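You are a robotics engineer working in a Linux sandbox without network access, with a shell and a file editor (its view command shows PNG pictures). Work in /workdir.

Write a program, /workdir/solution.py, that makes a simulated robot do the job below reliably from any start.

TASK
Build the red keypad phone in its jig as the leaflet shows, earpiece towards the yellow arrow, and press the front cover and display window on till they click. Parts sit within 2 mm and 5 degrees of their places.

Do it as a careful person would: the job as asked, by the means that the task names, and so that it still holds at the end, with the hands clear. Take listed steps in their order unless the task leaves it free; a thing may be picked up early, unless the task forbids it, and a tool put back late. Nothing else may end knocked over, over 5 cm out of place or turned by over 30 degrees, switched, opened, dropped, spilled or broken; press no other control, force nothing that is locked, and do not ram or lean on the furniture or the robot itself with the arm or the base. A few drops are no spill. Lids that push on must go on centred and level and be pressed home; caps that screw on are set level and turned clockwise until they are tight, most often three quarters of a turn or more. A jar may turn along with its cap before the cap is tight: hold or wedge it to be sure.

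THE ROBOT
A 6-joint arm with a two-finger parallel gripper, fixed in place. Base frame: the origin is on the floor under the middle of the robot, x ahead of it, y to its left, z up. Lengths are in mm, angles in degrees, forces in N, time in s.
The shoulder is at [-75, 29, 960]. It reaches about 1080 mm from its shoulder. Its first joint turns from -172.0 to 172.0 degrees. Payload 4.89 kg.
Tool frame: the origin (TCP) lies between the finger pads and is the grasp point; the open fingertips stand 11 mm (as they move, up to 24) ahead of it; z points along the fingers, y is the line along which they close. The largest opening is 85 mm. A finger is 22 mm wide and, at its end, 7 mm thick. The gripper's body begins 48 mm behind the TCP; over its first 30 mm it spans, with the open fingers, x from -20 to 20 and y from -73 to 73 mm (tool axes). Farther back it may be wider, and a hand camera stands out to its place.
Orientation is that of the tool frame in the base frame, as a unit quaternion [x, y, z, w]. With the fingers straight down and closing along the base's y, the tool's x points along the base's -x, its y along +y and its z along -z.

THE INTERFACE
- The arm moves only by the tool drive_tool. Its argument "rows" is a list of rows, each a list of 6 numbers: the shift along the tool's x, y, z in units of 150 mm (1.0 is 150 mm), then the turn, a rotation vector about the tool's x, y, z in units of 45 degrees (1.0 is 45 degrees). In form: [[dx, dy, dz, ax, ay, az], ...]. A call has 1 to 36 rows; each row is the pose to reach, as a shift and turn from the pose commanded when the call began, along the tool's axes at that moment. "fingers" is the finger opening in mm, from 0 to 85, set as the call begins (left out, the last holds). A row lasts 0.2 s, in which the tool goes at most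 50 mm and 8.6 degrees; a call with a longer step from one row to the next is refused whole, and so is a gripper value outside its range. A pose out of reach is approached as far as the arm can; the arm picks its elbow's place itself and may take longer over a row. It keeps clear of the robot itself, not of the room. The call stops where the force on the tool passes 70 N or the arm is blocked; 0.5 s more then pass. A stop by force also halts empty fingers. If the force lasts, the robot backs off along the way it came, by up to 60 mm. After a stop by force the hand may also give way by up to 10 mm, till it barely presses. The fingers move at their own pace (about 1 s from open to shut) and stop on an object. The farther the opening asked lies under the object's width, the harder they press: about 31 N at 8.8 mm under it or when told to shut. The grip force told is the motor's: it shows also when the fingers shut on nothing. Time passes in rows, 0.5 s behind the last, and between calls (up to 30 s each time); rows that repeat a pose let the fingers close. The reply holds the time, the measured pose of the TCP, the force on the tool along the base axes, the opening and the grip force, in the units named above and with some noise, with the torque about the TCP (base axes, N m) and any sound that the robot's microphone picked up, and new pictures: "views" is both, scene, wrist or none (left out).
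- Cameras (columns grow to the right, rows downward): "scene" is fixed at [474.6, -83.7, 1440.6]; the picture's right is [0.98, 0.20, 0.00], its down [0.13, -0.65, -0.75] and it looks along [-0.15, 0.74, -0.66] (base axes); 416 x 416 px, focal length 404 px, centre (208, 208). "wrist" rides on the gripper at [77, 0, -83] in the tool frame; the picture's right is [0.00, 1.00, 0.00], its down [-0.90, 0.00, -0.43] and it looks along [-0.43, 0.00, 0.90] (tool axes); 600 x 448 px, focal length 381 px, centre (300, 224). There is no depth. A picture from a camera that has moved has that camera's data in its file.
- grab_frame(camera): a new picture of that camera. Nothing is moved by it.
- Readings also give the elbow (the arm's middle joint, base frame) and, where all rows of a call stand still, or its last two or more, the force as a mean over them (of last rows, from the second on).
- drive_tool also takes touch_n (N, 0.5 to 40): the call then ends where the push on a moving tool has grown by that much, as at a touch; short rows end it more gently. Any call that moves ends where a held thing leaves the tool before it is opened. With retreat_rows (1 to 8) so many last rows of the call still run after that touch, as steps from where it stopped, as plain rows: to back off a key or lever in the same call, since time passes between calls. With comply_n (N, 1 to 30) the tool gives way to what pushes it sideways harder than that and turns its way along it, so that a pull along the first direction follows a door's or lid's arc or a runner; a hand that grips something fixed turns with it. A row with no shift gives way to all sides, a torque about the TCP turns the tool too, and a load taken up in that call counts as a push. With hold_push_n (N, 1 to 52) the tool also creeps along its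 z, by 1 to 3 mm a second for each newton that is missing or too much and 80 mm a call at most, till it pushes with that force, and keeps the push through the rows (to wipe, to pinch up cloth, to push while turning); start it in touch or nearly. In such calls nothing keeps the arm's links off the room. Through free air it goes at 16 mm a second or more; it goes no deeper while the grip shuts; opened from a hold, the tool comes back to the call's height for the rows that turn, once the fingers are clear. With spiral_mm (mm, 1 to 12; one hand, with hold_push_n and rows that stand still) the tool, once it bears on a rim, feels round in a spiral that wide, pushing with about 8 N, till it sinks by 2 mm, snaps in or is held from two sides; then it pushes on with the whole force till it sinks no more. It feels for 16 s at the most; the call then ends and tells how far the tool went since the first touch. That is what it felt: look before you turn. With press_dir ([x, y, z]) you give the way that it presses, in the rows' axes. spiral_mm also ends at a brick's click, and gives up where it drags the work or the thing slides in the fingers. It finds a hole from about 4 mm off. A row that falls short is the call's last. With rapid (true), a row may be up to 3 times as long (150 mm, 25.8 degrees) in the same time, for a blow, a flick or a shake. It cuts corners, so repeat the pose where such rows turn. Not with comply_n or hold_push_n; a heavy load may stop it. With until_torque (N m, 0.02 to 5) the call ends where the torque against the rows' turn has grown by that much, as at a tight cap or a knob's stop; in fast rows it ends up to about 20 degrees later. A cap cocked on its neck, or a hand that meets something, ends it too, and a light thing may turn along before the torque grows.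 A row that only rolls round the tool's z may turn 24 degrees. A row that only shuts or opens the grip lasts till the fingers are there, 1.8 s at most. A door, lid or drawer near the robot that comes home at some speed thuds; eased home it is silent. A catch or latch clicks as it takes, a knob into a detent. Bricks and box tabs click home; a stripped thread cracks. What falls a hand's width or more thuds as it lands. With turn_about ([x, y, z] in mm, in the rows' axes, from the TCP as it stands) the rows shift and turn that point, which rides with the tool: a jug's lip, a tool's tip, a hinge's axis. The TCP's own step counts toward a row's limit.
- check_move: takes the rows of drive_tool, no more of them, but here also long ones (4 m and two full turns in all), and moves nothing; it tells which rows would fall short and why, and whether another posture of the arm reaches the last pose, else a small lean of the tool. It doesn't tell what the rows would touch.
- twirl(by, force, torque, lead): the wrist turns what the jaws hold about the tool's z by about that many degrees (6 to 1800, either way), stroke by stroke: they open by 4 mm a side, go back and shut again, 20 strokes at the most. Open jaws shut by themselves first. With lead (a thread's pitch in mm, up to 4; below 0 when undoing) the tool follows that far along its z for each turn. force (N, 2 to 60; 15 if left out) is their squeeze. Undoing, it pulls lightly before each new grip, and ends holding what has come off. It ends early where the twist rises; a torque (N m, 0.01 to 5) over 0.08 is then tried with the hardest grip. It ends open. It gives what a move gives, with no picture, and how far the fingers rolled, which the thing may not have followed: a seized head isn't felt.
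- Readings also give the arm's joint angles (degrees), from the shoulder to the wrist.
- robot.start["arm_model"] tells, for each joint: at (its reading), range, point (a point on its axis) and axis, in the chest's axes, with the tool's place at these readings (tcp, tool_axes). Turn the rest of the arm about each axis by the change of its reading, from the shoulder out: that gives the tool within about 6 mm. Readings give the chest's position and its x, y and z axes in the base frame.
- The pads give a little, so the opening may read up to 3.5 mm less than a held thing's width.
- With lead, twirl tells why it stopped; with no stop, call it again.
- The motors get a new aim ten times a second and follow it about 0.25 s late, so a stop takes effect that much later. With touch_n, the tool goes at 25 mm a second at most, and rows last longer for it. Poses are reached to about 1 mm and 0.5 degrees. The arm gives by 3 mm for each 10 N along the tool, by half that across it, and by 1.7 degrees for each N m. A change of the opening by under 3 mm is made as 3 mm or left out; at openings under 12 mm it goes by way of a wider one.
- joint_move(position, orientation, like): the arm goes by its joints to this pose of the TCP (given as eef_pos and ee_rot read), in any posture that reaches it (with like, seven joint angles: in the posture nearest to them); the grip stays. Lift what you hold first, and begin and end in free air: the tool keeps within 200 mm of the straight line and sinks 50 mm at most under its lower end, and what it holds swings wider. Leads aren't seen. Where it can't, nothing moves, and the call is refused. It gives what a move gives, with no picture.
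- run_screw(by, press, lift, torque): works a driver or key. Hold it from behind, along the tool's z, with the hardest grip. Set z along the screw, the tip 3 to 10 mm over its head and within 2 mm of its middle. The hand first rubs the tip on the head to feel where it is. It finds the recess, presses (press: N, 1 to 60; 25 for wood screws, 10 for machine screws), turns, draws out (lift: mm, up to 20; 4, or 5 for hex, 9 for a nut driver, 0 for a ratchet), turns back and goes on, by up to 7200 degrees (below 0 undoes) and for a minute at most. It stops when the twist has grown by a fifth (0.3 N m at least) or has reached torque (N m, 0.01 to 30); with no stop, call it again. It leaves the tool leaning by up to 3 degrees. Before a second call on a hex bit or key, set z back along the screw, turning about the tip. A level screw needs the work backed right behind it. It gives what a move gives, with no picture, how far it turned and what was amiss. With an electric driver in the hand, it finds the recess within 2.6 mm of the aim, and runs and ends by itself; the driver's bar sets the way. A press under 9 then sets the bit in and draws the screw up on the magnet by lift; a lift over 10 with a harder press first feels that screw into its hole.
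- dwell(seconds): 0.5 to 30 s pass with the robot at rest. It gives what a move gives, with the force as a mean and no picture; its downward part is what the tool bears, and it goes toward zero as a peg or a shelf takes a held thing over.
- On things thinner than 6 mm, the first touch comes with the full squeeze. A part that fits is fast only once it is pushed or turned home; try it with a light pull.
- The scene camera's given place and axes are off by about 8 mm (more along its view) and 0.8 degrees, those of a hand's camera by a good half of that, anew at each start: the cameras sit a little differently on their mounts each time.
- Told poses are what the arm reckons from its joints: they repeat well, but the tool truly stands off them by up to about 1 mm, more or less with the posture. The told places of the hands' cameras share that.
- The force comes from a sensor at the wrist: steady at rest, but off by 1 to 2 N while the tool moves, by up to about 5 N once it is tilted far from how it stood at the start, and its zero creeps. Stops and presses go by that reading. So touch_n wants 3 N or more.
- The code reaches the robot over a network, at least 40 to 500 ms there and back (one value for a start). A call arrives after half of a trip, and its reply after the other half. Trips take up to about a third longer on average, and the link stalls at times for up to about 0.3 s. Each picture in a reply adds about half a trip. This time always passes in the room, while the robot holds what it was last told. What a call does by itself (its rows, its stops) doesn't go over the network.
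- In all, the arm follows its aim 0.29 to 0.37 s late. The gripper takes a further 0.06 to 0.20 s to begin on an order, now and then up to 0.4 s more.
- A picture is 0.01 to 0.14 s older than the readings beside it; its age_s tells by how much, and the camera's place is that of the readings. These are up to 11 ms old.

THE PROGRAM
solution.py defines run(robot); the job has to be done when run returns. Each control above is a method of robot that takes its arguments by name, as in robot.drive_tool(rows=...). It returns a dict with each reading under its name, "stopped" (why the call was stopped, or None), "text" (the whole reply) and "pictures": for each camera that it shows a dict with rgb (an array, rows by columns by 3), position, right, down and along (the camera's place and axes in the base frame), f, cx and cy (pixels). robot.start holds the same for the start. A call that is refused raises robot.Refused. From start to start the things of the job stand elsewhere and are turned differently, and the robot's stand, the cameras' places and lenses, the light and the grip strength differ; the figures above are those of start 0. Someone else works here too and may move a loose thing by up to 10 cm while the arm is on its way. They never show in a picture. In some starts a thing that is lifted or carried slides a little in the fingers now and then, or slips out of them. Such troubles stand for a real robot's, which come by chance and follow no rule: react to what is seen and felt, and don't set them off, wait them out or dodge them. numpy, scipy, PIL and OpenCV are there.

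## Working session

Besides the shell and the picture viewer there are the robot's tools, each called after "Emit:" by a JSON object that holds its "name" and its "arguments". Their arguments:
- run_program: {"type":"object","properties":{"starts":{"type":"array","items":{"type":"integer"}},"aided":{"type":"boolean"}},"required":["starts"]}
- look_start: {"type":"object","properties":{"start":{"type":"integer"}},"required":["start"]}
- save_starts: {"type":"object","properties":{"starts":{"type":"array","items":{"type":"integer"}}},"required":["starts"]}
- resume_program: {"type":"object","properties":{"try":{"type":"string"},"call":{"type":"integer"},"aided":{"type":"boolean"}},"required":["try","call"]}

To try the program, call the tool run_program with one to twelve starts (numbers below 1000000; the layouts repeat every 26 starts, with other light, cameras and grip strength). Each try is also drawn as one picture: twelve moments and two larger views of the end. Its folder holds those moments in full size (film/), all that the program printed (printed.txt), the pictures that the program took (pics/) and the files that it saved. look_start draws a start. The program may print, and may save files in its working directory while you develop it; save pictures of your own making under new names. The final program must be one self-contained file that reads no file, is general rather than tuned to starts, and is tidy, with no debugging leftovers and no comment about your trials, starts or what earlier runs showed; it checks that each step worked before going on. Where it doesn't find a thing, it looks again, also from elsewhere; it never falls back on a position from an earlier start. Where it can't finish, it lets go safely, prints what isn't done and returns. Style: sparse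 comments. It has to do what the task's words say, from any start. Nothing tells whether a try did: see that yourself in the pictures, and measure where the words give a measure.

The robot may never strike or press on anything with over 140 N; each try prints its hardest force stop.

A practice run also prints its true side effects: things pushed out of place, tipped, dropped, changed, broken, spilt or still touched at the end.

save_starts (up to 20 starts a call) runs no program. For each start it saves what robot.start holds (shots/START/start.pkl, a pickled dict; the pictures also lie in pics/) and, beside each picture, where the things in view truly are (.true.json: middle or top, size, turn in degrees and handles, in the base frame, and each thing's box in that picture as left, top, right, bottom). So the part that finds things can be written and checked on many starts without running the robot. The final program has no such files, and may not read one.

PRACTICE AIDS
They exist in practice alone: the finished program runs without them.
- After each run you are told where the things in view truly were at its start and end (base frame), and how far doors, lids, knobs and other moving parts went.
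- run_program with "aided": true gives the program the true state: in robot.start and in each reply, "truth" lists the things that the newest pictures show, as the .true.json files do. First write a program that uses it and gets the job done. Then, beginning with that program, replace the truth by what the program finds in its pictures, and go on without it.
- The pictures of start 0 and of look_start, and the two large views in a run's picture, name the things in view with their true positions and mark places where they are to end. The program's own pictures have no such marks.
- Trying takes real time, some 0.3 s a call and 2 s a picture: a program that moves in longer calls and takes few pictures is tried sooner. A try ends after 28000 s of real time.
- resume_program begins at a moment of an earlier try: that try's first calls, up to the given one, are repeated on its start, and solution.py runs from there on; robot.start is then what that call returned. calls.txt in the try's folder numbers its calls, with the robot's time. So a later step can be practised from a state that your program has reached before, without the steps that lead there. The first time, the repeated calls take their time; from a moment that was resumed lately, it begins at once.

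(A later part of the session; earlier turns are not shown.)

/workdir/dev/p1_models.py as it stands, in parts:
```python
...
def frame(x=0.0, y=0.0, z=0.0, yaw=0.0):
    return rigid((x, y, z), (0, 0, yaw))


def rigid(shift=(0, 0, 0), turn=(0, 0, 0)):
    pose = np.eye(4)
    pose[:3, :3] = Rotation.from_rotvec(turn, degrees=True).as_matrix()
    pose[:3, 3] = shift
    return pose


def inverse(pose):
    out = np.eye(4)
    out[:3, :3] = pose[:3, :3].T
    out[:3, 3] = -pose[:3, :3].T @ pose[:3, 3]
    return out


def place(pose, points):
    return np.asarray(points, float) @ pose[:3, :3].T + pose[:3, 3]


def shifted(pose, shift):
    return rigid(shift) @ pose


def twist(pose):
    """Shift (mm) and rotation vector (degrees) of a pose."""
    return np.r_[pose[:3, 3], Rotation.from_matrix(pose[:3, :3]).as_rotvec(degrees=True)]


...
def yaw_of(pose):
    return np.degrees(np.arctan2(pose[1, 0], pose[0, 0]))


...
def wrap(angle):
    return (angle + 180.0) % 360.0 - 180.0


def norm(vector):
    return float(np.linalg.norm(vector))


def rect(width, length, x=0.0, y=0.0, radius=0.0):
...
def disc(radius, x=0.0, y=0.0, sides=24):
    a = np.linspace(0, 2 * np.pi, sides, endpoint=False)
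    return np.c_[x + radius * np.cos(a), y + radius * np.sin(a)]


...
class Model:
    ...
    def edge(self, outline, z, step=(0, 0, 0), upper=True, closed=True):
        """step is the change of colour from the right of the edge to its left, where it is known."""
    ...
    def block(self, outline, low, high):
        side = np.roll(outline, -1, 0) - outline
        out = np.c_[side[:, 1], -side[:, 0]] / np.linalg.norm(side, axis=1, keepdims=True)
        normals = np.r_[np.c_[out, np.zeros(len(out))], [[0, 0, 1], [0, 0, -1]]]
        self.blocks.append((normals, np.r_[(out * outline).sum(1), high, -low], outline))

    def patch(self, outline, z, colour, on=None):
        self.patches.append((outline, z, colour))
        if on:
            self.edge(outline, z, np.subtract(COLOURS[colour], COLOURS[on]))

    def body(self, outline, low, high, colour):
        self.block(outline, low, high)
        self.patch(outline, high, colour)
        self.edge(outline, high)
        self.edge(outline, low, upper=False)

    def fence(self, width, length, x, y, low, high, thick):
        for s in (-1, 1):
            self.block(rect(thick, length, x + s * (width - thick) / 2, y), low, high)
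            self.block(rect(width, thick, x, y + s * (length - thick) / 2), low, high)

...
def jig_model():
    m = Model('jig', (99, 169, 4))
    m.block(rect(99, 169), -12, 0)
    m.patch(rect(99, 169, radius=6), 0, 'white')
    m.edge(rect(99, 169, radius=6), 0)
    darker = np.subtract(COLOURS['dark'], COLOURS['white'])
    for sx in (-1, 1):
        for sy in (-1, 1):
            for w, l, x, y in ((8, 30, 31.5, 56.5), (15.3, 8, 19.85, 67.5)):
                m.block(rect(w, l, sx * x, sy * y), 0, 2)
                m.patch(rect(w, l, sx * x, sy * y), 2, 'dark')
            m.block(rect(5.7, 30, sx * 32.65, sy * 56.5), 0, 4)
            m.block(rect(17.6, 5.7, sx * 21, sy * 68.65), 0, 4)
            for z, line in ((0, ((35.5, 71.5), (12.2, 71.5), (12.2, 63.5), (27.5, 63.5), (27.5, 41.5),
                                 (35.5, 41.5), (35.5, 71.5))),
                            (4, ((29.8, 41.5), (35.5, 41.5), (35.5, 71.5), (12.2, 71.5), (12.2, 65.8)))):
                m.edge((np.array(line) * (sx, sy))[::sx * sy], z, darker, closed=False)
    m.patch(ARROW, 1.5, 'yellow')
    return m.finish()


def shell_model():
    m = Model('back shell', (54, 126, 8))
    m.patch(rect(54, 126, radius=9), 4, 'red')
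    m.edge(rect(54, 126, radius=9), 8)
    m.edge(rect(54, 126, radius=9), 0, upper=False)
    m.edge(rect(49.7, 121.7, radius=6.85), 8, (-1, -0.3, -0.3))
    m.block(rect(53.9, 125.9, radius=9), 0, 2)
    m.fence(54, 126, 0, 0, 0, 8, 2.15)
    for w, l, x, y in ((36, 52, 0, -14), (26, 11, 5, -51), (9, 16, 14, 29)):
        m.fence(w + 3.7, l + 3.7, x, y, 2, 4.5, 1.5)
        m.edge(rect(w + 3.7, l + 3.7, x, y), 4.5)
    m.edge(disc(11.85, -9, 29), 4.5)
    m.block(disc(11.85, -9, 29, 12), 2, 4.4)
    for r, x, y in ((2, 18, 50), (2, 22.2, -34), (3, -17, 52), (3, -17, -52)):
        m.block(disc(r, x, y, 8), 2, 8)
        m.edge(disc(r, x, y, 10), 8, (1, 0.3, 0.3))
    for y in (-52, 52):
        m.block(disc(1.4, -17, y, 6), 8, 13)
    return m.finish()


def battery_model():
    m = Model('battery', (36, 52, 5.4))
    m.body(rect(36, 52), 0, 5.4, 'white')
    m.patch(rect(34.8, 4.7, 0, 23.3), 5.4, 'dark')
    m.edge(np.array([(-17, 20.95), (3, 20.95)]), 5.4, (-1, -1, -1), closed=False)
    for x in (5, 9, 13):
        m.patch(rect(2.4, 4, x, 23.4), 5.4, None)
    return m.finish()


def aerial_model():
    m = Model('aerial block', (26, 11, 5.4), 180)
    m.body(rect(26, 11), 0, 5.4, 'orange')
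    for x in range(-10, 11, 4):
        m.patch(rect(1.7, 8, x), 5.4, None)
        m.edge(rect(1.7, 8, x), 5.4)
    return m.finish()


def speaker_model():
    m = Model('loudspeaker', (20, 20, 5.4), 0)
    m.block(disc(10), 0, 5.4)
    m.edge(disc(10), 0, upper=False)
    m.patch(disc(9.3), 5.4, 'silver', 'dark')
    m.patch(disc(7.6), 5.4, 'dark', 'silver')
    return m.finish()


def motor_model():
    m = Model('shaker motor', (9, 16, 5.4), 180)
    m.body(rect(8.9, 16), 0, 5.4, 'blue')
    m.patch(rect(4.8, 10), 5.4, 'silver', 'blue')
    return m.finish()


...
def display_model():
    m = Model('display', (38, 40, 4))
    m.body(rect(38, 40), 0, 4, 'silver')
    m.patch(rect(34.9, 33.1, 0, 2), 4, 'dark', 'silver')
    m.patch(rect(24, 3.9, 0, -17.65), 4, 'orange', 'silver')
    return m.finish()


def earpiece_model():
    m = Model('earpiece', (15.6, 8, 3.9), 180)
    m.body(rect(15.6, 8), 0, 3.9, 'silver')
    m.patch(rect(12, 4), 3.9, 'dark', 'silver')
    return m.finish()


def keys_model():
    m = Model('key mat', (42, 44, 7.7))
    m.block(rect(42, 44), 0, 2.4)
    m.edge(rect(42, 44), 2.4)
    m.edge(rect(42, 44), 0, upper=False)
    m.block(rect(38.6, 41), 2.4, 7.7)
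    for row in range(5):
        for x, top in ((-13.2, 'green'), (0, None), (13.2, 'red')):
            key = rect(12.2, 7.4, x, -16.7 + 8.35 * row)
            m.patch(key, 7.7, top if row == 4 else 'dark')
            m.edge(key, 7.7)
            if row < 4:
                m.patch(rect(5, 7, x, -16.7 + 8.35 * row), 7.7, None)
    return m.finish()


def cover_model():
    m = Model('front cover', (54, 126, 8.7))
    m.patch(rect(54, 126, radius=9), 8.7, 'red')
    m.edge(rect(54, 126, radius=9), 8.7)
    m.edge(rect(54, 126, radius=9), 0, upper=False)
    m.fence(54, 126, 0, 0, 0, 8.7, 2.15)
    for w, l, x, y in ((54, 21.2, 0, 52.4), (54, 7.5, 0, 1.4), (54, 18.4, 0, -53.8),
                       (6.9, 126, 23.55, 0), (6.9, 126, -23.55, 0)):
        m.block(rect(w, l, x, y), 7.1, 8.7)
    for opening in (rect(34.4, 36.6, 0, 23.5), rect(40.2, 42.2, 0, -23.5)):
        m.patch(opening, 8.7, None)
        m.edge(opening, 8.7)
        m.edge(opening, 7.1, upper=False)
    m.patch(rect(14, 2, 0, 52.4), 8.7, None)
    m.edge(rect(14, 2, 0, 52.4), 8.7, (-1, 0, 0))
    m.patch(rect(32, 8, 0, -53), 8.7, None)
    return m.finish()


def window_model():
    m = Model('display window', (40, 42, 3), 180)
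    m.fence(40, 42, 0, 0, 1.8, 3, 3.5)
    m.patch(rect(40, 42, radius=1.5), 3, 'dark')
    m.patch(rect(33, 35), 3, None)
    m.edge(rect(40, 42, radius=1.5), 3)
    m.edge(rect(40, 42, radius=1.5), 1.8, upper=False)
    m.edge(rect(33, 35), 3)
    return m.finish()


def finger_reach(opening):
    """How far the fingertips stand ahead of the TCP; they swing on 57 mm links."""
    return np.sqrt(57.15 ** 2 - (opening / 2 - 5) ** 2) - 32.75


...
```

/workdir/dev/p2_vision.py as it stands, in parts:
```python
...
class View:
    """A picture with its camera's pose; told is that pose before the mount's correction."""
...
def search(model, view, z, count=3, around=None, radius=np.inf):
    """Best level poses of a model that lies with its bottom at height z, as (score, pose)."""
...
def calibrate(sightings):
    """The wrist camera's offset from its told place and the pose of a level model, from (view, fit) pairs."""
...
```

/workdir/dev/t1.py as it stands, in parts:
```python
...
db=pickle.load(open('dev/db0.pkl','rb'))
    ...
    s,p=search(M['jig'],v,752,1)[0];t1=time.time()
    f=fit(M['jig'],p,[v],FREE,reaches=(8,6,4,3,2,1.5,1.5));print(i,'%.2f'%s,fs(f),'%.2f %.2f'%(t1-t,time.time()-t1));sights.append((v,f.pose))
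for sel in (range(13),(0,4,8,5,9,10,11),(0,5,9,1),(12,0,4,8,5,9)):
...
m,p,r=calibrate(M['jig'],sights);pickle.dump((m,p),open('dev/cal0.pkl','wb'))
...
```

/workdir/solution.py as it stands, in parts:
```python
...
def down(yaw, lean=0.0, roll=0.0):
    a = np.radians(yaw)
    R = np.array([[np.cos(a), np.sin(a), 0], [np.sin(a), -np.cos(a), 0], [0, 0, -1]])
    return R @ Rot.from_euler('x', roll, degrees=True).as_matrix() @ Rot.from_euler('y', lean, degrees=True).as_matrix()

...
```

```bash
cd /workdir; python3 - <<'E'
s=open('dev/p1_models.py').read()
s=s.replace('''    def body(self, outline, low, high, colour):
        self.block(outline, low, high)
        self.patch(outline, high, colour)
        self.edge(outline, high)
        self.edge(outline, low, upper=False)
''','''    def body(self, outline, low, high, colour, bevel=0.0):
        self.block(outline, low + bevel, high - bevel)
        self.patch(outline, high, colour)
        self.edge(outline, high - bevel)
        self.edge(outline, low + bevel, upper=False)
''')
s=s.replace("m.block(rect(99, 169), -12, 0)","m.block(rect(99, 169), -12, -0.55)").replace("m.edge(rect(99, 169, radius=6), 0)","m.edge(rect(99.3, 169.3, radius=6), -0.55)")
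s=s.replace("m.block(rect(5.7, 30, sx * 32.65, sy * 56.5), 0, 4)","m.block(rect(5.6, 29.8, sx * 32.6, sy * 56.5), 0, 4.7)").replace("m.block(rect(17.6, 5.7, sx * 21, sy * 68.65), 0, 4)","m.block(rect(17.6, 5.6, sx * 21, sy * 68.6), 0, 4.7)")
s=s.replace("((35.5, 71.5), (12.2, 71.5), (12.2, 63.5), (27.5, 63.5), (27.5, 41.5),\n                                 (35.5, 41.5), (35.5, 71.5))","((35.4, 71.3), (12.2, 71.3), (12.2, 63.6), (27.6, 63.6), (27.6, 41.6),\n                                 (35.4, 41.6), (35.4, 71.3))")
s=s.replace("(4, ((29.8, 41.5), (35.5, 41.5), (35.5, 71.5), (12.2, 71.5), (12.2, 65.8)))","(4.7, ((29.8, 41.6), (35.4, 41.6), (35.4, 71.4), (12.2, 71.4), (12.2, 65.8)))")
s=s.replace("m.block(rect(w, l, sx * x, sy * y), 0, 2)","m.block(rect(w - 0.4, l - 0.4, sx * x, sy * y), 0, 2.5)")
s=s.replace("""    m.edge(rect(54, 126, radius=9), 8)
    m.edge(rect(54, 126, radius=9), 0, upper=False)""","""    m.edge(rect(53.9, 125.9, radius=9), 7.7)
    m.edge(rect(53.7, 125.8, radius=9), 0.25, upper=False)""")
s=s.replace("m.edge(rect(49.7, 121.7, radius=6.85), 8,","m.edge(rect(49.7, 121.7, radius=6.85), 7.9,").replace("m.block(rect(53.9, 125.9, radius=9), 0, 2)\n    m.fence(54, 126, 0, 0, 0, 8, 2.15)","m.block(rect(53.6, 125.7, radius=9), 0, 2)\n    m.fence(53.6, 125.7, 0, 0, 0, 7.7, 1.95)")
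s=s.replace("x, y, 2, 4.5, 1.5)\n        m.edge(rect(w + 3.7, l + 3.7, x, y), 4.5)","x, y, 2, 4.7, 1.5)\n        m.edge(rect(w + 3.7, l + 3.7, x, y), 4.7)").replace("m.edge(disc(11.85, -9, 29), 4.5)","m.edge(disc(11.85, -9, 29), 4.7)")
s=s.replace("m.block(disc(r, x, y, 8), 2, 8)\n        m.edge(disc(r, x, y, 10), 8,","m.block(disc(r, x, y, 8), 2, 8)\n        m.edge(disc(r, x, y, 10), 8,")
s=s.replace("m.body(rect(36, 52), 0, 5.4, 'white')","m.body(rect(36, 51.7, 0, -0.15), 0, 5.4, 'white', 0.1)").replace("(-17, 20.95), (3, 20.95)","(-17, 20.6), (3, 20.6)")
s=s.replace("m.body(rect(26, 11), 0, 5.4, 'orange')","m.body(rect(25.8, 11), 0, 5.5, 'orange', 0.3)").replace("rect(1.7, 8, x), 5.4","rect(1.7, 8, x), 5.55")
s=s.replace("m.body(rect(8.9, 16), 0, 5.4, 'blue')\n    m.patch(rect(4.8, 10), 5.4,","m.body(rect(8.9, 15.8), 0, 5.5, 'blue', 0.3)\n    m.patch(rect(4.8, 10), 5.55,")
s=s.replace("m.patch(disc(9.3), 5.4, 'silver', 'dark')\n    m.patch(disc(7.6), 5.4,","m.patch(disc(9.3), 5.5, 'silver', 'dark')\n    m.patch(disc(7.6), 5.5,")
s=s.replace("m.body(rect(38, 40), 0, 4, 'silver')\n    m.patch(rect(34.9, 33.1, 0, 2), 4, 'dark', 'silver')\n    m.patch(rect(24, 3.9, 0, -17.65), 4,","m.body(rect(37.8, 39.9), 0, 4, 'silver', 0.05)\n    m.patch(rect(34.9, 33.2, 0, 2.05), 4.15, 'dark', 'silver')\n    m.patch(rect(23.9, 3.9, 0, -17.55), 4.15,")
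s=s.replace("m.body(rect(15.6, 8), 0, 3.9, 'silver')\n    m.patch(rect(12, 4), 3.9,","m.body(rect(15.5, 7.8), 0, 4, 'silver', 0.15)\n    m.patch(rect(11.9, 3.95), 4.25,").replace("(15.6, 8, 3.9), 180","(16, 8, 4), 180")
s=s.replace("""    m.block(rect(42, 44), 0, 2.4)
    m.edge(rect(42, 44), 2.4)
    m.edge(rect(42, 44), 0, upper=False)
    m.block(rect(38.6, 41), 2.4, 7.7)""","""    m.block(rect(41.4, 43.6), 0, 1.8)
    m.edge(rect(41.7, 43.8), 1.8)
    m.edge(rect(41.4, 43.8), 0, upper=False)
    m.block(rect(38.4, 40.4), 1.8, 7.2)""").replace("key = rect(12.2, 7.4, x, -16.7 + 8.35 * row)","key = rect(12, 7.15, x, -16.7 + 8.35 * row)").replace("m.patch(key, 7.7,","m.patch(key, 7.2,").replace("m.edge(key, 7.7)","m.edge(key, 7.2)").replace("8.35 * row), 7.7, None","8.35 * row), 7.2, None").replace("(42, 44, 7.7))","(42, 44, 7.6))")
s=s.replace("""    m.edge(rect(54, 126, radius=9), 8.7)
    m.edge(rect(54, 126, radius=9), 0, upper=False)
    m.fence(54, 126, 0, 0, 0, 8.7, 2.15)""","""    m.edge(rect(54.1, 126.1, radius=9), 8.5)
    m.edge(rect(53.6, 125.8, radius=9), 0.2, upper=False)
    m.fence(53.6, 125.8, 0, 0, 0.2, 8.5, 2)""").replace("m.block(rect(w, l, x, y), 7.1, 8.7)","m.block(rect(w, l, x, y), 7.1, 8.5)").replace("m.edge(opening, 8.7)","m.edge(opening, 8.55)")
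s=s.replace("m.block(rect(w, l, x, y), 7.1, 8.5)","m.block(rect(w, l, x, y), 7.1, 8.5)")
s=s.replace("m.edge(rect(33, 35), 3)","m.edge(rect(33, 34.9), 3.1)").replace("m.edge(rect(40, 42, radius=1.5), 1.8, upper=False)","m.edge(rect(40, 42, radius=1.5), 1.6, upper=False)").replace("m.fence(40, 42, 0, 0, 1.8, 3, 3.5)","m.fence(40, 42, 0, 0, 1.6, 3, 3.5)")
open('dev/p1_models.py','w').write(s)
E
cat > dev/p3_hand.py <<'E'
# ------------------------------------------------------------------ motion

FINGERS_DOWN = rigid(turn=(180, 0, 0))


class Trouble(Exception):
    """A step did not work."""


def tool_pose(position, yaw, lean=0.0, roll=0.0):
    """Fingers down with the tool's x along yaw; a lean of 25 degrees points the camera straight down."""
    return frame(*position, yaw) @ FINGERS_DOWN @ rigid(turn=(roll, 0, 0)) @ rigid(turn=(0, lean, 0))


class Hand:
    """Moves the tool through poses in the base frame and keeps track of what was commanded."""

    def __init__(self, robot):
        self.robot = robot
        self.mount = np.eye(4)
        self.axis = np.array(robot.start['arm_model']['point'][0][:2]) + robot.start['chest position'][:2]
        self.note(robot.start)
        self.aim = self.pose

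    def note(self, reading):
        self.reading = reading
        self.pose = rigid(reading['eef_pos'], Rotation.from_quat(reading['ee_rot']).as_rotvec(degrees=True))
        self.opening = reading['width']
        self.force = np.array(reading.get('mean force', reading['ft_force']), float)

    def wrist_at(self, pose):
        """The last joint's angle at a pose, from -180 to 180 degrees."""
        def bearing(p):
            x, y = p[:2, 3] - self.axis
            return np.degrees(np.arctan2(y, x) - np.arcsin(min(1.0, 100 / np.hypot(x, y))))
        swing = wrap(bearing(pose) - bearing(self.aim))
        return wrap(self.reading['joint angles'][-1] + swing - yaw_of(pose) + yaw_of(self.aim))

    def path(self, start, goal, pace):
        """Poses a row apart, eased at both ends, turning the way round that the wrist allows."""
        turn = wrap(yaw_of(goal) - yaw_of(start))
        turn += 360 * round((self.wrist_at(start) - self.wrist_at(goal) - turn) / 360)
        first, last = (frame(yaw=-yaw_of(p)) @ p for p in (start, goal))
        lean = twist(inverse(first) @ last)[3:]
        rows = max(norm(goal[:3, 3] - start[:3, 3]) / pace, np.hypot(turn, norm(lean)) / 7.5)
        speed = np.ones(int(np.ceil(rows + 1e-9)))
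        if len(speed) > 2:
            speed = np.r_[0.5, speed[1:], 0.5]
        poses = []
        for t in np.cumsum(speed) / speed.sum():
            pose = frame(yaw=yaw_of(start) + t * turn) @ first @ rigid(turn=t * lean)
            pose[:3, 3] = start[:3, 3] + t * (goal[:3, 3] - start[:3, 3])
            poses.append(pose)
        return poses

    def rows(self, poses):
        return [(twist(inverse(self.aim) @ p) / (150, 150, 150, 45, 45, 45)).tolist() for p in poses]

    def move(self, *goals, pace=40.0, rest=0, **options):
        """Goes through the goals; gives the reason if the arm was stopped."""
        poses = []
        for goal in goals:
            poses += self.path(poses[-1] if poses else self.aim, goal, pace)
        poses += poses[-1:] * rest
        while poses:
            part, poses = poses[:20], poses[20:]
            start = self.aim
            self.note(self.robot.drive_tool(rows=self.rows(part), **options))
            self.aim = part[-1]
            if self.reading['stopped']:
                line = np.array([p[:3, 3] for p in [start] + part])
                line = np.linspace(line[:-1], line[1:], 40).reshape(-1, 3)
                nearest = line[np.linalg.norm(line - self.pose[:3, 3], axis=1).argmin()]
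                self.aim = shifted(self.aim, nearest - self.aim[:3, 3])
                self.resync()
                return self.reading['stopped']
        return None

    def resync(self):
        off = twist(inverse(self.aim) @ self.pose)
        if norm(off[:3]) > 3 or norm(off[3:]) > 1.2:
            self.aim = self.pose

    def look(self):
        picture = self.robot.grab_frame(camera='wrist')['pictures']['wrist']
        return View(picture, self.mount, self.opening)


E
cat > dev/dbg.py <<'E'
import pickle as _pk, time as _time
np.set_printoptions(precision=2, suppress=True, linewidth=220)
def ps(p): return '[%7.2f %7.2f %7.2f | %5.2f %5.2f %7.2f]'%(*p[:3,3],np.degrees(np.arcsin(p[2,1])),-np.degrees(np.arcsin(p[2,0])),yaw_of(p))
def fs(f): return ps(f.pose)+' s%.2f c%.2f v%.2f'%f[1:4]
E
cat > dev/e3.py <<'E'
def run(robot):
    h = Hand(robot); J = jig_model(); db = {}
    sv = View(robot.start['pictures']['scene'])
    c = search(J, sv, 752, 3); print([(round(s, 2), ps(p)) for s, p in c])
    jig = c[0][1]
    def view(t, d, yaw, lean, roll=0):
        T = tool_pose((0, 0, 0), yaw, lean, roll)
        T[:3, 3] = t - place(T @ CAMERA_ON_TOOL, (0, 0, d))
        h.move(T, rest=1)
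        pic = robot.grab_frame(camera='wrist')['pictures']['wrist']; db['jig%d' % len(db)] = dict(pic)
        return View(pic, h.mount, h.opening)
    Y = np.degrees(np.arctan2(-jig[1, 3], -jig[0, 3]))
    v = view(jig[:3, 3], 300, Y, 15)
    s, p = search(J, v, 752, 1)[0]; f = fit(J, p, [v], FREE, reach=3); print(s, fs(f))
    jig = frame(*f.pose[:2, 3], 752, yaw_of(f.pose)); Y = yaw_of(jig) - 90
    if abs(wrap(Y - np.degrees(np.arctan2(-jig[1, 3], -jig[0, 3])))) > 90: Y += 180
    S = [(v, f)]
    for d, yaw, lean, roll in [(170, 0, 0, 0), (190, 0, 25, 0), (180, -80, 0, 0), (190, -80, 25, 0), (180, 80, 0, 0), (190, 80, 25, 0), (190, 0, 15, 20), (190, 0, 15, -20), (190, 0, -15, 0)]:
        v = view(jig[:3, 3], d, Y + yaw, lean, roll)
        f = fit(J, jig, [v], FREE, reach=7); print(fs(f), h.reading['joint angles']); S.append((v, f))
    h.mount, jig, r = calibrate(S); print(twist(h.mount), ps(jig), r)
    T = tool_pose(place(jig, (0, 0, 45)), Y)
    h.move(T, rest=2, fingers=25)
    def rep(tag):
        v = h.look(); f = fit(J, jig, [v], (3, 3, 3, .01, .01, 1), reach=1)
        true = v.tool[:3, 3] - (f.pose[:3, 3] - jig[:3, 3])
        print(tag, 'cmd', h.aim[:3, 3] - T[:3, 3], 'eef', h.pose[:3, 3] - T[:3, 3], 'cam', v.tool[:3, 3] - T[:3, 3], 'seen', true - T[:3, 3], 'rot', twist(inverse(h.aim) @ v.tool)[3:])
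    rep('0')
    for ax in range(3):
        for d in (.3, .3, .3, .3, .3, -.3, -.3, -.3, -.3, -.3):
            h.move(shifted(h.aim, np.eye(3)[ax] * d)); rep('xyz'[ax])
    for k in range(3):
        h.move(shifted(T, (10 * np.cos(2 * k), 10 * np.sin(2 * k), 10))); h.move(shifted(T, (0, 0, 6))); rep('from')
        for dz in (4, 2, 0):
            h.move(shifted(T, (0, 0, dz))); rep('down')
    h.move(shifted(T, (0, 0, -17)), rest=1); print(h.reading['text'])
    h.move(shifted(T, (0, 0, -24)), pace=1, touch_n=3); print(h.reading['text']); print('tip', h.pose[2, 3] - jig[2, 3], finger_reach(h.opening))
    h.move(shifted(T, (0, 0, 60)))
    _pk.dump(db, open('db.pkl', 'wb'))
E
cat dev/p[123]_*.py dev/dbg.py dev/e3.py > solution.py; sed -i 's/reaches=(8,6,4,3,2,1.5,1.5)/reach=3/; s/calibrate(M\[.jig.\],/calibrate(/g; s/sights.append((v,f.pose))/sights.append((v,f)) if i!=7 else sights.append(sights[-1])/' dev/t1.py; python3 dev/t1.py | grep -v '^     '
```

```text
0 0.71 [ 469.90  665.82  747.45 |  0.18  0.39  -45.50] s0.78 c0.98 v0.83 0.20 0.04
1 0.75 [ 470.62  666.16  749.26 |  0.39  0.47  -45.32] s0.74 c0.97 v0.79 0.16 0.05
2 0.61 [ 469.49  663.04  747.91 | -0.22 -0.08  134.50] s0.77 c0.87 v0.70 0.16 0.04
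3 0.68 [ 470.81  662.63  749.86 |  0.43  0.28  -45.33] s0.74 c0.95 v0.70 0.15 0.05
4 0.59 [ 467.64  660.90  747.65 |  0.04 -0.20  -45.49] s0.77 c0.97 v0.75 0.20 0.04
5 0.71 [ 468.11  660.10  749.48 |  0.31 -0.29  -45.34] s0.72 c0.97 v0.75 0.16 0.04
6 0.63 [ 467.76  668.09  747.25 |  0.10 -0.59  134.49] s0.78 c0.88 v0.75 0.15 0.04
7 0.65 [ 467.77  668.88  749.17 |  0.01 -0.38  134.62] s0.75 c0.85 v0.72 0.15 0.05
8 0.67 [ 465.22  667.96  747.30 | -0.33  0.41  -45.50] s0.78 c0.98 v0.78 0.19 0.04
9 0.76 [ 464.20  668.99  749.25 | -0.56  0.26  -45.29] s0.74 c0.98 v0.80 0.14 0.04
10 0.79 [ 470.78  665.42  748.76 |  0.33  0.27  -45.36] s0.77 c0.97 v0.83 0.18 0.04
11 0.77 [ 469.19  666.69  747.85 | -0.02  0.26  -45.50] s0.75 c0.98 v0.78 0.18 0.04
12 0.79 [ 470.12  666.62  748.18 |  0.36  0.40  -45.46] s0.78 c0.92 v0.82 0.40 0.04
[ 2.39 -1.85 -3.76  0.45 -0.29 -0.27] [ 466.31  664.37  751.23 | -0.06  0.25  -45.16] 897.5824167625341
[ 2.33 -2.56 -3.54  0.28 -0.25 -0.46] [ 466.20  664.64  751.07 | -0.08  0.01  -45.03] 0.6126034366787205
[ 2.85 -2.68 -3.01  0.31 -0.4  -0.2 ] [ 466.11  664.44  750.45 | -0.04 -0.00  -45.30] 0.6013906115642528
[ 2.4  -2.52 -3.63  0.28 -0.27 -0.41] [ 466.22  664.62  751.12 | -0.09  0.02  -45.08] 0.5599124802689909
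shell 0.71 0.40 0.2s [ 309.95  630.55  744.40 |  0.11  0.04  173.50] s0.66 c0.90 v0.97
board 0.60 0.40 0.2s [ 240.96  703.16  751.57 | -0.33  0.01  -42.68] s0.60 c0.81 v0.99
cover 0.69 0.26 0.1s [ 533.32  531.56  744.81 | -0.29  0.12  -47.10] s0.63 c0.83 v1.00
keys 0.68 0.28 0.9s [ 618.45  503.03  751.72 | -1.01 -0.32  -47.19] s0.56 c0.95 v0.93
display 0.70 0.42 1.3s [ 558.17  446.82  751.92 | -0.28 -0.24  -47.08] s0.64 c0.76 v1.00
speaker 0.96 0.45 0.1s [ 633.71  424.29  751.70 | -0.36  0.19   -0.00] s0.69 c0.98 v1.00
motor 0.68 0.34 0.2s [ 597.16  390.46  751.75 |  0.00 -0.71  133.15] s0.62 c0.79 v1.00
window 0.73 0.43 0.5s [ 680.91  461.38  751.85 |  0.23 -0.12  132.90] s0.52 c0.72 v1.00
battery 0.81 0.62 0.5s [ 214.32  781.77  751.17 | -0.17 -0.37  -42.78] s0.76 c0.96 v0.95
aerial 0.40 0.24 0.2s [ 163.54  726.61  751.60 |  0.58  0.46  137.09] s0.70 c0.60 v1.00
earpiece 0.87 0.46 0.2s [ 139.88  701.15  751.55 | -1.48 -0.69  137.08] s0.64 c0.95 v1.00
```

Emit:
{"name": "run_program", "arguments": {"starts": [3]}}

```text
start 3: the program ran to its end; ended at 130 s after 113 calls; force stops 0; side effects: none; picture: runs/006_start3/film.png
truly, at the start (base frame, mm): red back shell middle [133.0, 691.0, 746.0], turned -11.0 degrees; small white battery middle [259.0, 944.0, 755.0], turned -48.0 degrees; round loudspeaker middle [673.0, 504.0, 755.0], turned -42.0 degrees; orange aerial block middle [204.0, 893.0, 755.0], turned -48.0 degrees; blue shaker motor middle [640.0, 467.0, 755.0], turned -42.0 degrees; long green circuit board middle [279.0, 863.0, 754.0], turned -48.0 degrees; small display middle [595.0, 520.0, 754.0], turned -42.0 degrees; silver earpiece middle [178.0, 870.0, 754.0], turned -48.0 degrees; rubber key mat middle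 [651.0, 581.0, 756.0], turned -42.0 degrees; red front cover middle [563.0, 602.0, 749.0], turned -42.0 degrees; display window middle [717.0, 545.0, 754.0], turned -42.0 degrees; green swab tube middle [115.0, 924.0, 777.0], turned -45.0 degrees; left phone parts board middle [284.0, 858.0, 746.0], turned -48.0 degrees
truly, at the end (base frame, mm): red back shell middle [133.0, 691.0, 746.0], turned -11.0 degrees; round loudspeaker middle [673.0, 504.0, 755.0], turned -42.0 degrees; blue shaker motor middle [640.0, 467.0, 755.0], turned -42.0 degrees; small display middle [595.0, 520.0, 754.0], turned -42.0 degrees; rubber key mat middle [651.0, 581.0, 756.0], turned -42.0 degrees; red front cover middle [563.0, 602.0, 749.0], turned -42.0 degrees; display window middle [717.0, 545.0, 754.0], turned -42.0 degrees; left phone parts board middle [284.0, 858.0, 746.0], turned -48.0 degrees; keypad phone leaflet middle [662.0, 838.0, 873.0], turned -40.0 degrees; right phone parts board middle [620.0, 558.0, 746.0], turned -42.0 degrees
1.45 -1.86 -3.41] cam [-1.1  -1.97 -3.55] seen [-1.05 -1.75 -3.39] rot [ 0.02 -2.94  0.04]
from cmd [0. 0. 6.] eef [-2.55 -1.96  2.49] cam [-2.09 -2.37  2.36] seen [-1.87 -2.35  2.44] rot [ 0.02 -2.95  0.04]
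down cmd [0. 0. 4.] eef [-1.85 -2.26  0.29] cam [-1.87 -2.57  0.17] seen [-1.83 -2.35  0.31] rot [ 0.02 -2.96  0.06]
down cmd [0. 0. 2.] eef [-1.95 -2.26 -1.81] cam [-2.07 -2.38 -1.84] seen [-1.82 -2.36 -1.73] rot [ 0.02 -2.96  0.05]
down cmd [0. 0. 0.] eef [-1.25 -1.46 -3.51] cam [-1.07 -1.88 -3.64] seen [-0.98 -1.71 -3.42] rot [ 0.03 -2.95  0.05]
from cmd [0. 0. 6.] eef [-2.25 -2.76  1.99] cam [-1.97 -2.85  2.38] seen [-1.86 -2.72  2.42] rot [ 0.01 -2.97  0.05]
down cmd [0. 0. 4.] eef [-1.55 -1.96  0.29] cam [-1.5  -2.16  0.46] seen [-1.32 -2.14  0.45] rot [ 0.01 -2.95  0.05]
down cmd [0. 0. 2.] eef [-1.65 -2.06 -1.71] cam [-1.49 -2.17 -1.95] seen [-1.32 -2.13 -1.55] rot [ 0.01 -2.95  0.05]
down cmd [0. 0. 0.] eef [-1.45 -1.96 -3.51] cam [-1.35 -2.08 -3.62] seen [-1.34 -2.1  -3.63] rot [ 0.02 -2.96  0.07]
from cmd [0. 0. 6.] eef [-2.05 -3.06  2.39] cam [-2.01 -2.99  2.63] seen [-1.81 -3.01  2.82] rot [ 0.02 -2.93  0.04]
down cmd [0. 0. 4.] eef [-1.15 -2.46  0.69] cam [-1.1  -2.46  0.55] seen [-0.96 -2.45  0.81] rot [ 0.01 -2.95  0.04]
down cmd [0. 0. 2.] eef [-1.25 -2.36 -1.21] cam [-1.17 -2.46 -1.32] seen [-1.01 -2.46 -1.11] rot [ 0.02 -2.97  0.05]
down cmd [0. 0. 0.] eef [-1.15 -2.56 -3.21] cam [-1.18 -2.36 -3.33] seen [-1.03 -2.43 -3.08] rot [ 0.02 -2.96  0.04]
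time_s: 126.4
eef_pos: [430.8, 698.7, 777.4]
ee_rot: [-0.383, 0.923, 0.01, 0.023]
ft_force: [1.5, -0.4, 1.5]
torque: [0.0, 0.12, 0.02]
width: 25.6
grip_force: 0.6
joint angles: [52.4, 52.1, 0.0, 69.9, 124.8, 90.4, 7.3]
elbow: [259.0, 269.8, 1221.1]
joints allow a turn about the tool's z of: [160.0, -180.0]
chest position: [-0.2, 0.0, 960.0]
chest axes: [[1.0, 0.0, 0.0], [0.0, 1.0, 0.0], [0.0, 0.0, 1.0]]
time_s: 128.1
eef_pos: [430.6, 698.8, 777.4]
ee_rot: [-0.383, 0.923, 0.01, 0.023]
ft_force: [1.0, -0.3, 0.8]
torque: [0.04, 0.08, 0.02]
width: 25.6
grip_force: 0.6
joint angles: [52.4, 52.0, 0.0, 69.9, 124.8, 90.4, 7.3]
elbow: [259.0, 269.8, 1221.1]
joints allow a turn about the tool's z of: [160.0, -180.0]
chest position: [-0.2, 0.0, 960.0]
chest axes: [[1.0, 0.0, 0.0], [0.0, 1.0, 0.0], [0.0, 0.0, 1.0]]
stopped in row 4: the force on the tool changed by as much as was asked; the commanded pose now lies on the row's line, as far along as the tool got
tip 24.98817613216511 23.865214386240737
```

```bash
cd /workdir; head -46 runs/006_start3/printed.txt | cut -c1-175
```

```text
[(0.61, '[ 420.65  696.36  752.00 |  0.00 -0.00  -44.09]'), (0.26, '[ 479.80 1249.84  752.00 |  0.00 -0.00    4.45]'), (0.24, '[ 564.30 1167.45  752.00 |  0.00 -0.00   -4.05]'
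0.7802175879478455 [ 431.97  701.06  751.14 |  0.35 -0.31  -44.87] s0.72 c0.86 v0.82
[ 432.29  701.81  751.15 |  0.14 -0.23  -44.97] s0.72 c0.94 v0.79 [52.2, 50.7, 0.0, 64.3, 115.1, 89.8, 6.9]
[ 431.80  701.63  750.83 |  0.04 -0.26  -44.84] s0.71 c0.93 v0.83 [51.3, 78.5, 0.0, 4.3, 61.0, 87.6, 5.6]
[ 433.29  700.42  751.17 | -0.06  0.05  -44.92] s0.68 c0.94 v0.78 [52.4, 48.3, 0.0, 68.7, 119.8, 90.1, 87.3]
[ 433.03  700.88  750.72 | -0.17  0.07  -44.86] s0.72 c0.92 v0.78 [42.3, 48.2, 0.0, 70.3, 115.7, 65.4, 76.1]
[ 430.46  701.02  751.00 |  0.31 -0.27  -44.92] s0.67 c0.93 v0.80 [52.4, 48.1, 0.0, 69.1, 120.3, 90.4, -72.9]
[ 430.94  700.56  750.81 |  0.27 -0.18  -44.87] s0.72 c0.94 v0.78 [61.4, 58.8, 0.0, 48.1, 98.2, 113.0, -61.5]
[ 432.63  701.26  750.82 | -0.06 -0.29  -44.97] s0.71 c0.94 v0.81 [58.8, 68.3, 0.0, 26.7, 78.0, 105.5, 19.3]
[ 431.63  702.12  751.23 |  0.02 -0.43  -44.84] s0.70 c0.92 v0.81 [44.1, 55.8, 0.0, 52.5, 95.1, 70.8, -6.3]
[ 432.40  702.13  751.66 |  0.21 -0.33  -45.07] s0.67 c0.94 v0.78 [53.4, 41.3, 0.0, 88.1, 147.2, 92.5, 7.9]
[-1.58 -0.85 -1.68 -0.08  0.24  0.12] [ 431.87  700.42  752.41 |  0.16 -0.05  -44.96] 0.708215073622057
0 cmd [0. 0. 0.] eef [-1.75 -2.36 -3.71] cam [-1.6  -2.37 -3.85] seen [-1.56 -2.52 -3.5 ] rot [ 0.02 -2.94  0.04]
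x cmd [0.3 0.  0. ] eef [-1.15 -1.96 -3.51] cam [-1.07 -1.79 -3.74] seen [-0.77 -1.88 -3.55] rot [ 0.03 -2.95  0.06]
x cmd [0.6 0.  0. ] eef [-1.15 -1.96 -3.51] cam [-1.06 -1.78 -3.63] seen [-0.78 -1.88 -3.53] rot [ 0.03 -2.96  0.05]
x cmd [0.9 0.  0. ] eef [-1.15 -1.96 -3.51] cam [-1.06 -1.78 -3.63] seen [-0.77 -1.86 -3.5 ] rot [ 0.03 -2.96  0.05]
x cmd [1.2 0.  0. ] eef [-1.15 -1.96 -3.51] cam [-1.06 -1.78 -3.63] seen [-0.78 -1.88 -3.54] rot [ 0.03 -2.96  0.05]
x cmd [1.5 0.  0. ] eef [ 0.25 -2.16 -3.41] cam [ 0.02 -2.07 -3.44] seen [ 0.4  -2.08 -3.37] rot [ 0.01 -2.95  0.05]
x cmd [1.2 0.  0. ] eef [ 0.05 -2.06 -3.31] cam [ 0.02 -2.07 -3.44] seen [ 0.42 -2.08 -3.36] rot [ 0.01 -2.95  0.05]
x cmd [0.9 0.  0. ] eef [-0.75 -2.66 -3.51] cam [-0.57 -2.57 -3.43] seen [-0.47 -2.54 -3.35] rot [ 0.03 -2.96  0.04]
x cmd [0.6 0.  0. ] eef [-0.65 -2.66 -3.51] cam [-0.57 -2.57 -3.43] seen [-0.41 -2.58 -3.36] rot [ 0.03 -2.96  0.04]
x cmd [0.3 0.  0. ] eef [-1.25 -1.76 -3.71] cam [-1.09 -1.87 -3.24] seen [-1.02 -1.78 -3.4 ] rot [ 0.01 -2.95  0.05]
x cmd [0. 0. 0.] eef [-1.25 -1.76 -3.71] cam [-1.09 -1.86 -3.24] seen [-1.01 -1.79 -3.38] rot [ 0.01 -2.95  0.05]
y cmd [0.  0.3 0. ] eef [-1.25 -1.76 -3.71] cam [-1.09 -1.87 -3.24] seen [-1.   -1.8  -3.39] rot [ 0.01 -2.95  0.05]
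y cmd [0.  0.6 0. ] eef [-1.25 -1.76 -3.71] cam [-1.09 -1.86 -3.24] seen [-1.01 -1.79 -3.39] rot [ 0.01 -2.95  0.05]
y cmd [0.  0.9 0. ] eef [-1.25 -1.76 -3.71] cam [-1.09 -1.86 -3.24] seen [-1.02 -1.77 -3.37] rot [ 0.01 -2.95  0.05]
y cmd [0.  1.2 0. ] eef [-1.75 -1.06 -3.71] cam [-1.77 -0.78 -3.34] seen [-1.63 -0.98 -3.37] rot [ 0.02 -2.95  0.06]
y cmd [0.  1.5 0. ] eef [-1.75 -1.06 -3.71] cam [-1.77 -0.88 -3.34] seen [-1.63 -0.97 -3.38] rot [ 0.02 -2.95  0.06]
y cmd [0.  1.2 0. ] eef [-1.75 -1.06 -3.71] cam [-1.77 -0.88 -3.34] seen [-1.57 -0.97 -3.36] rot [ 0.02 -2.95  0.06]
y cmd [0.  0.9 0. ] eef [-1.75 -1.06 -3.71] cam [-1.77 -0.88 -3.34] seen [-1.62 -0.96 -3.37] rot [ 0.02 -2.95  0.06]
y cmd [0.  0.6 0. ] eef [-1.25 -1.76 -3.21] cam [-1.07 -1.88 -3.34] seen [-1.04 -1.77 -3.32] rot [ 0.02 -2.96  0.05]
y cmd [0.  0.3 0. ] eef [-1.25 -1.76 -3.21] cam [-1.07 -1.88 -3.34] seen [-1.03 -1.77 -3.37] rot [ 0.03 -2.95  0.05]
y cmd [0. 0. 0.] eef [-1.25 -1.76 -3.21] cam [-1.07 -1.88 -3.34] seen [-1.03 -1.77 -3.38] rot [ 0.03 -2.95  0.05]
z cmd [0.  0.  0.3] eef [-1.25 -1.76 -3.21] cam [-1.07 -1.88 -3.34] seen [-1.03 -1.77 -3.38] rot [ 0.03 -2.95  0.05]
z cmd [0.  0.  0.6] eef [-1.15 -1.76 -2.61] cam [-1.2  -1.98 -2.46] seen [-1.05 -1.75 -2.38] rot [ 0.02 -2.94  0.05]
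z cmd [0.  0.  0.9] eef [-1.05 -1.76 -2.61] cam [-1.2  -1.98 -2.46] seen [-1.04 -1.76 -2.38] rot [ 0.02 -2.94  0.05]
z cmd [0.  0.  1.2] eef [-1.05 -1.76 -2.61] cam [-1.2  -1.98 -2.46] seen [-1.05 -1.77 -2.37] rot [ 0.02 -2.94  0.05]
z cmd [0.  0.  1.5] eef [-1.15 -1.76 -2.61] cam [-1.2  -1.98 -2.46] seen [-1.03 -1.77 -2.37] rot [ 0.02 -2.94  0.05]
z cmd [0.  0.  1.2] eef [-1.15 -1.76 -2.61] cam [-1.2  -1.98 -2.46] seen [-1.03 -1.77 -2.37] rot [ 0.02 -2.94  0.05]
z cmd [0.  0.  0.9] eef [-1.05 -1.76 -2.61] cam [-1.2  -1.98 -2.46] seen [-1.04 -1.77 -2.37] rot [ 0.02 -2.94  0.05]
z cmd [0.  0.  0.6] eef [-1.05 -1.76 -2.61] cam [-1.2  -1.98 -2.46] seen [-1.05 -1.76 -2.38] rot [ 0.02 -2.94  0.05]
z cmd [0.  0.  0.3] eef [-1.35 -1.86 -3.41] cam [-1.1  -1.97 -3.55] seen [-1.05 -1.75 -3.4 ] rot [ 0.02 -2.94  0.04]
z cmd [0. 0. 0.] eef [-1.45 -1.86 -3.41] cam [-1.1  -1.97 -3.55] seen [-1.05 -1.75 -3.39] rot [ 0.02 -2.94  0.04]
from cmd [0. 0. 6.] eef [-2.55 -1.96  2.49] cam [-2.09 -2.37  2.36] seen [-1.87 -2.35  2.44] rot [ 0.02 -2.95  0.04]
down cmd [0. 0. 4.] eef [-1.85 -2.26  0.29] cam [-1.87 -2.57  0.17] seen [-1.83 -2.35  0.31] rot [ 0.02 -2.96  0.06]
down cmd [0. 0. 2.] eef [-1.95 -2.26 -1.81] cam [-2.07 -2.38 -1.84] seen [-1.82 -2.36 -1.73] rot [ 0.02 -2.96  0.05]
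```

```bash
cd /workdir; ls; wc -l dev/*.py
```

```text
bp.py
dev
pics
runs
shots
solution.py
start0
tab.py
   93 dev/ba.py
   35 dev/base.py
    4 dev/dbg.py
   27 dev/e1.py
   46 dev/e2.py
   39 dev/e3.py
   16 dev/geo.py
   21 dev/lib.py
    8 dev/mont.py
   19 dev/ortho.py
  315 dev/p1_models.py
  238 dev/p2_vision.py
   88 dev/p3_hand.py
   29 dev/sweep.py
   19 dev/t1.py
   30 dev/t2.py
 1027 total
```

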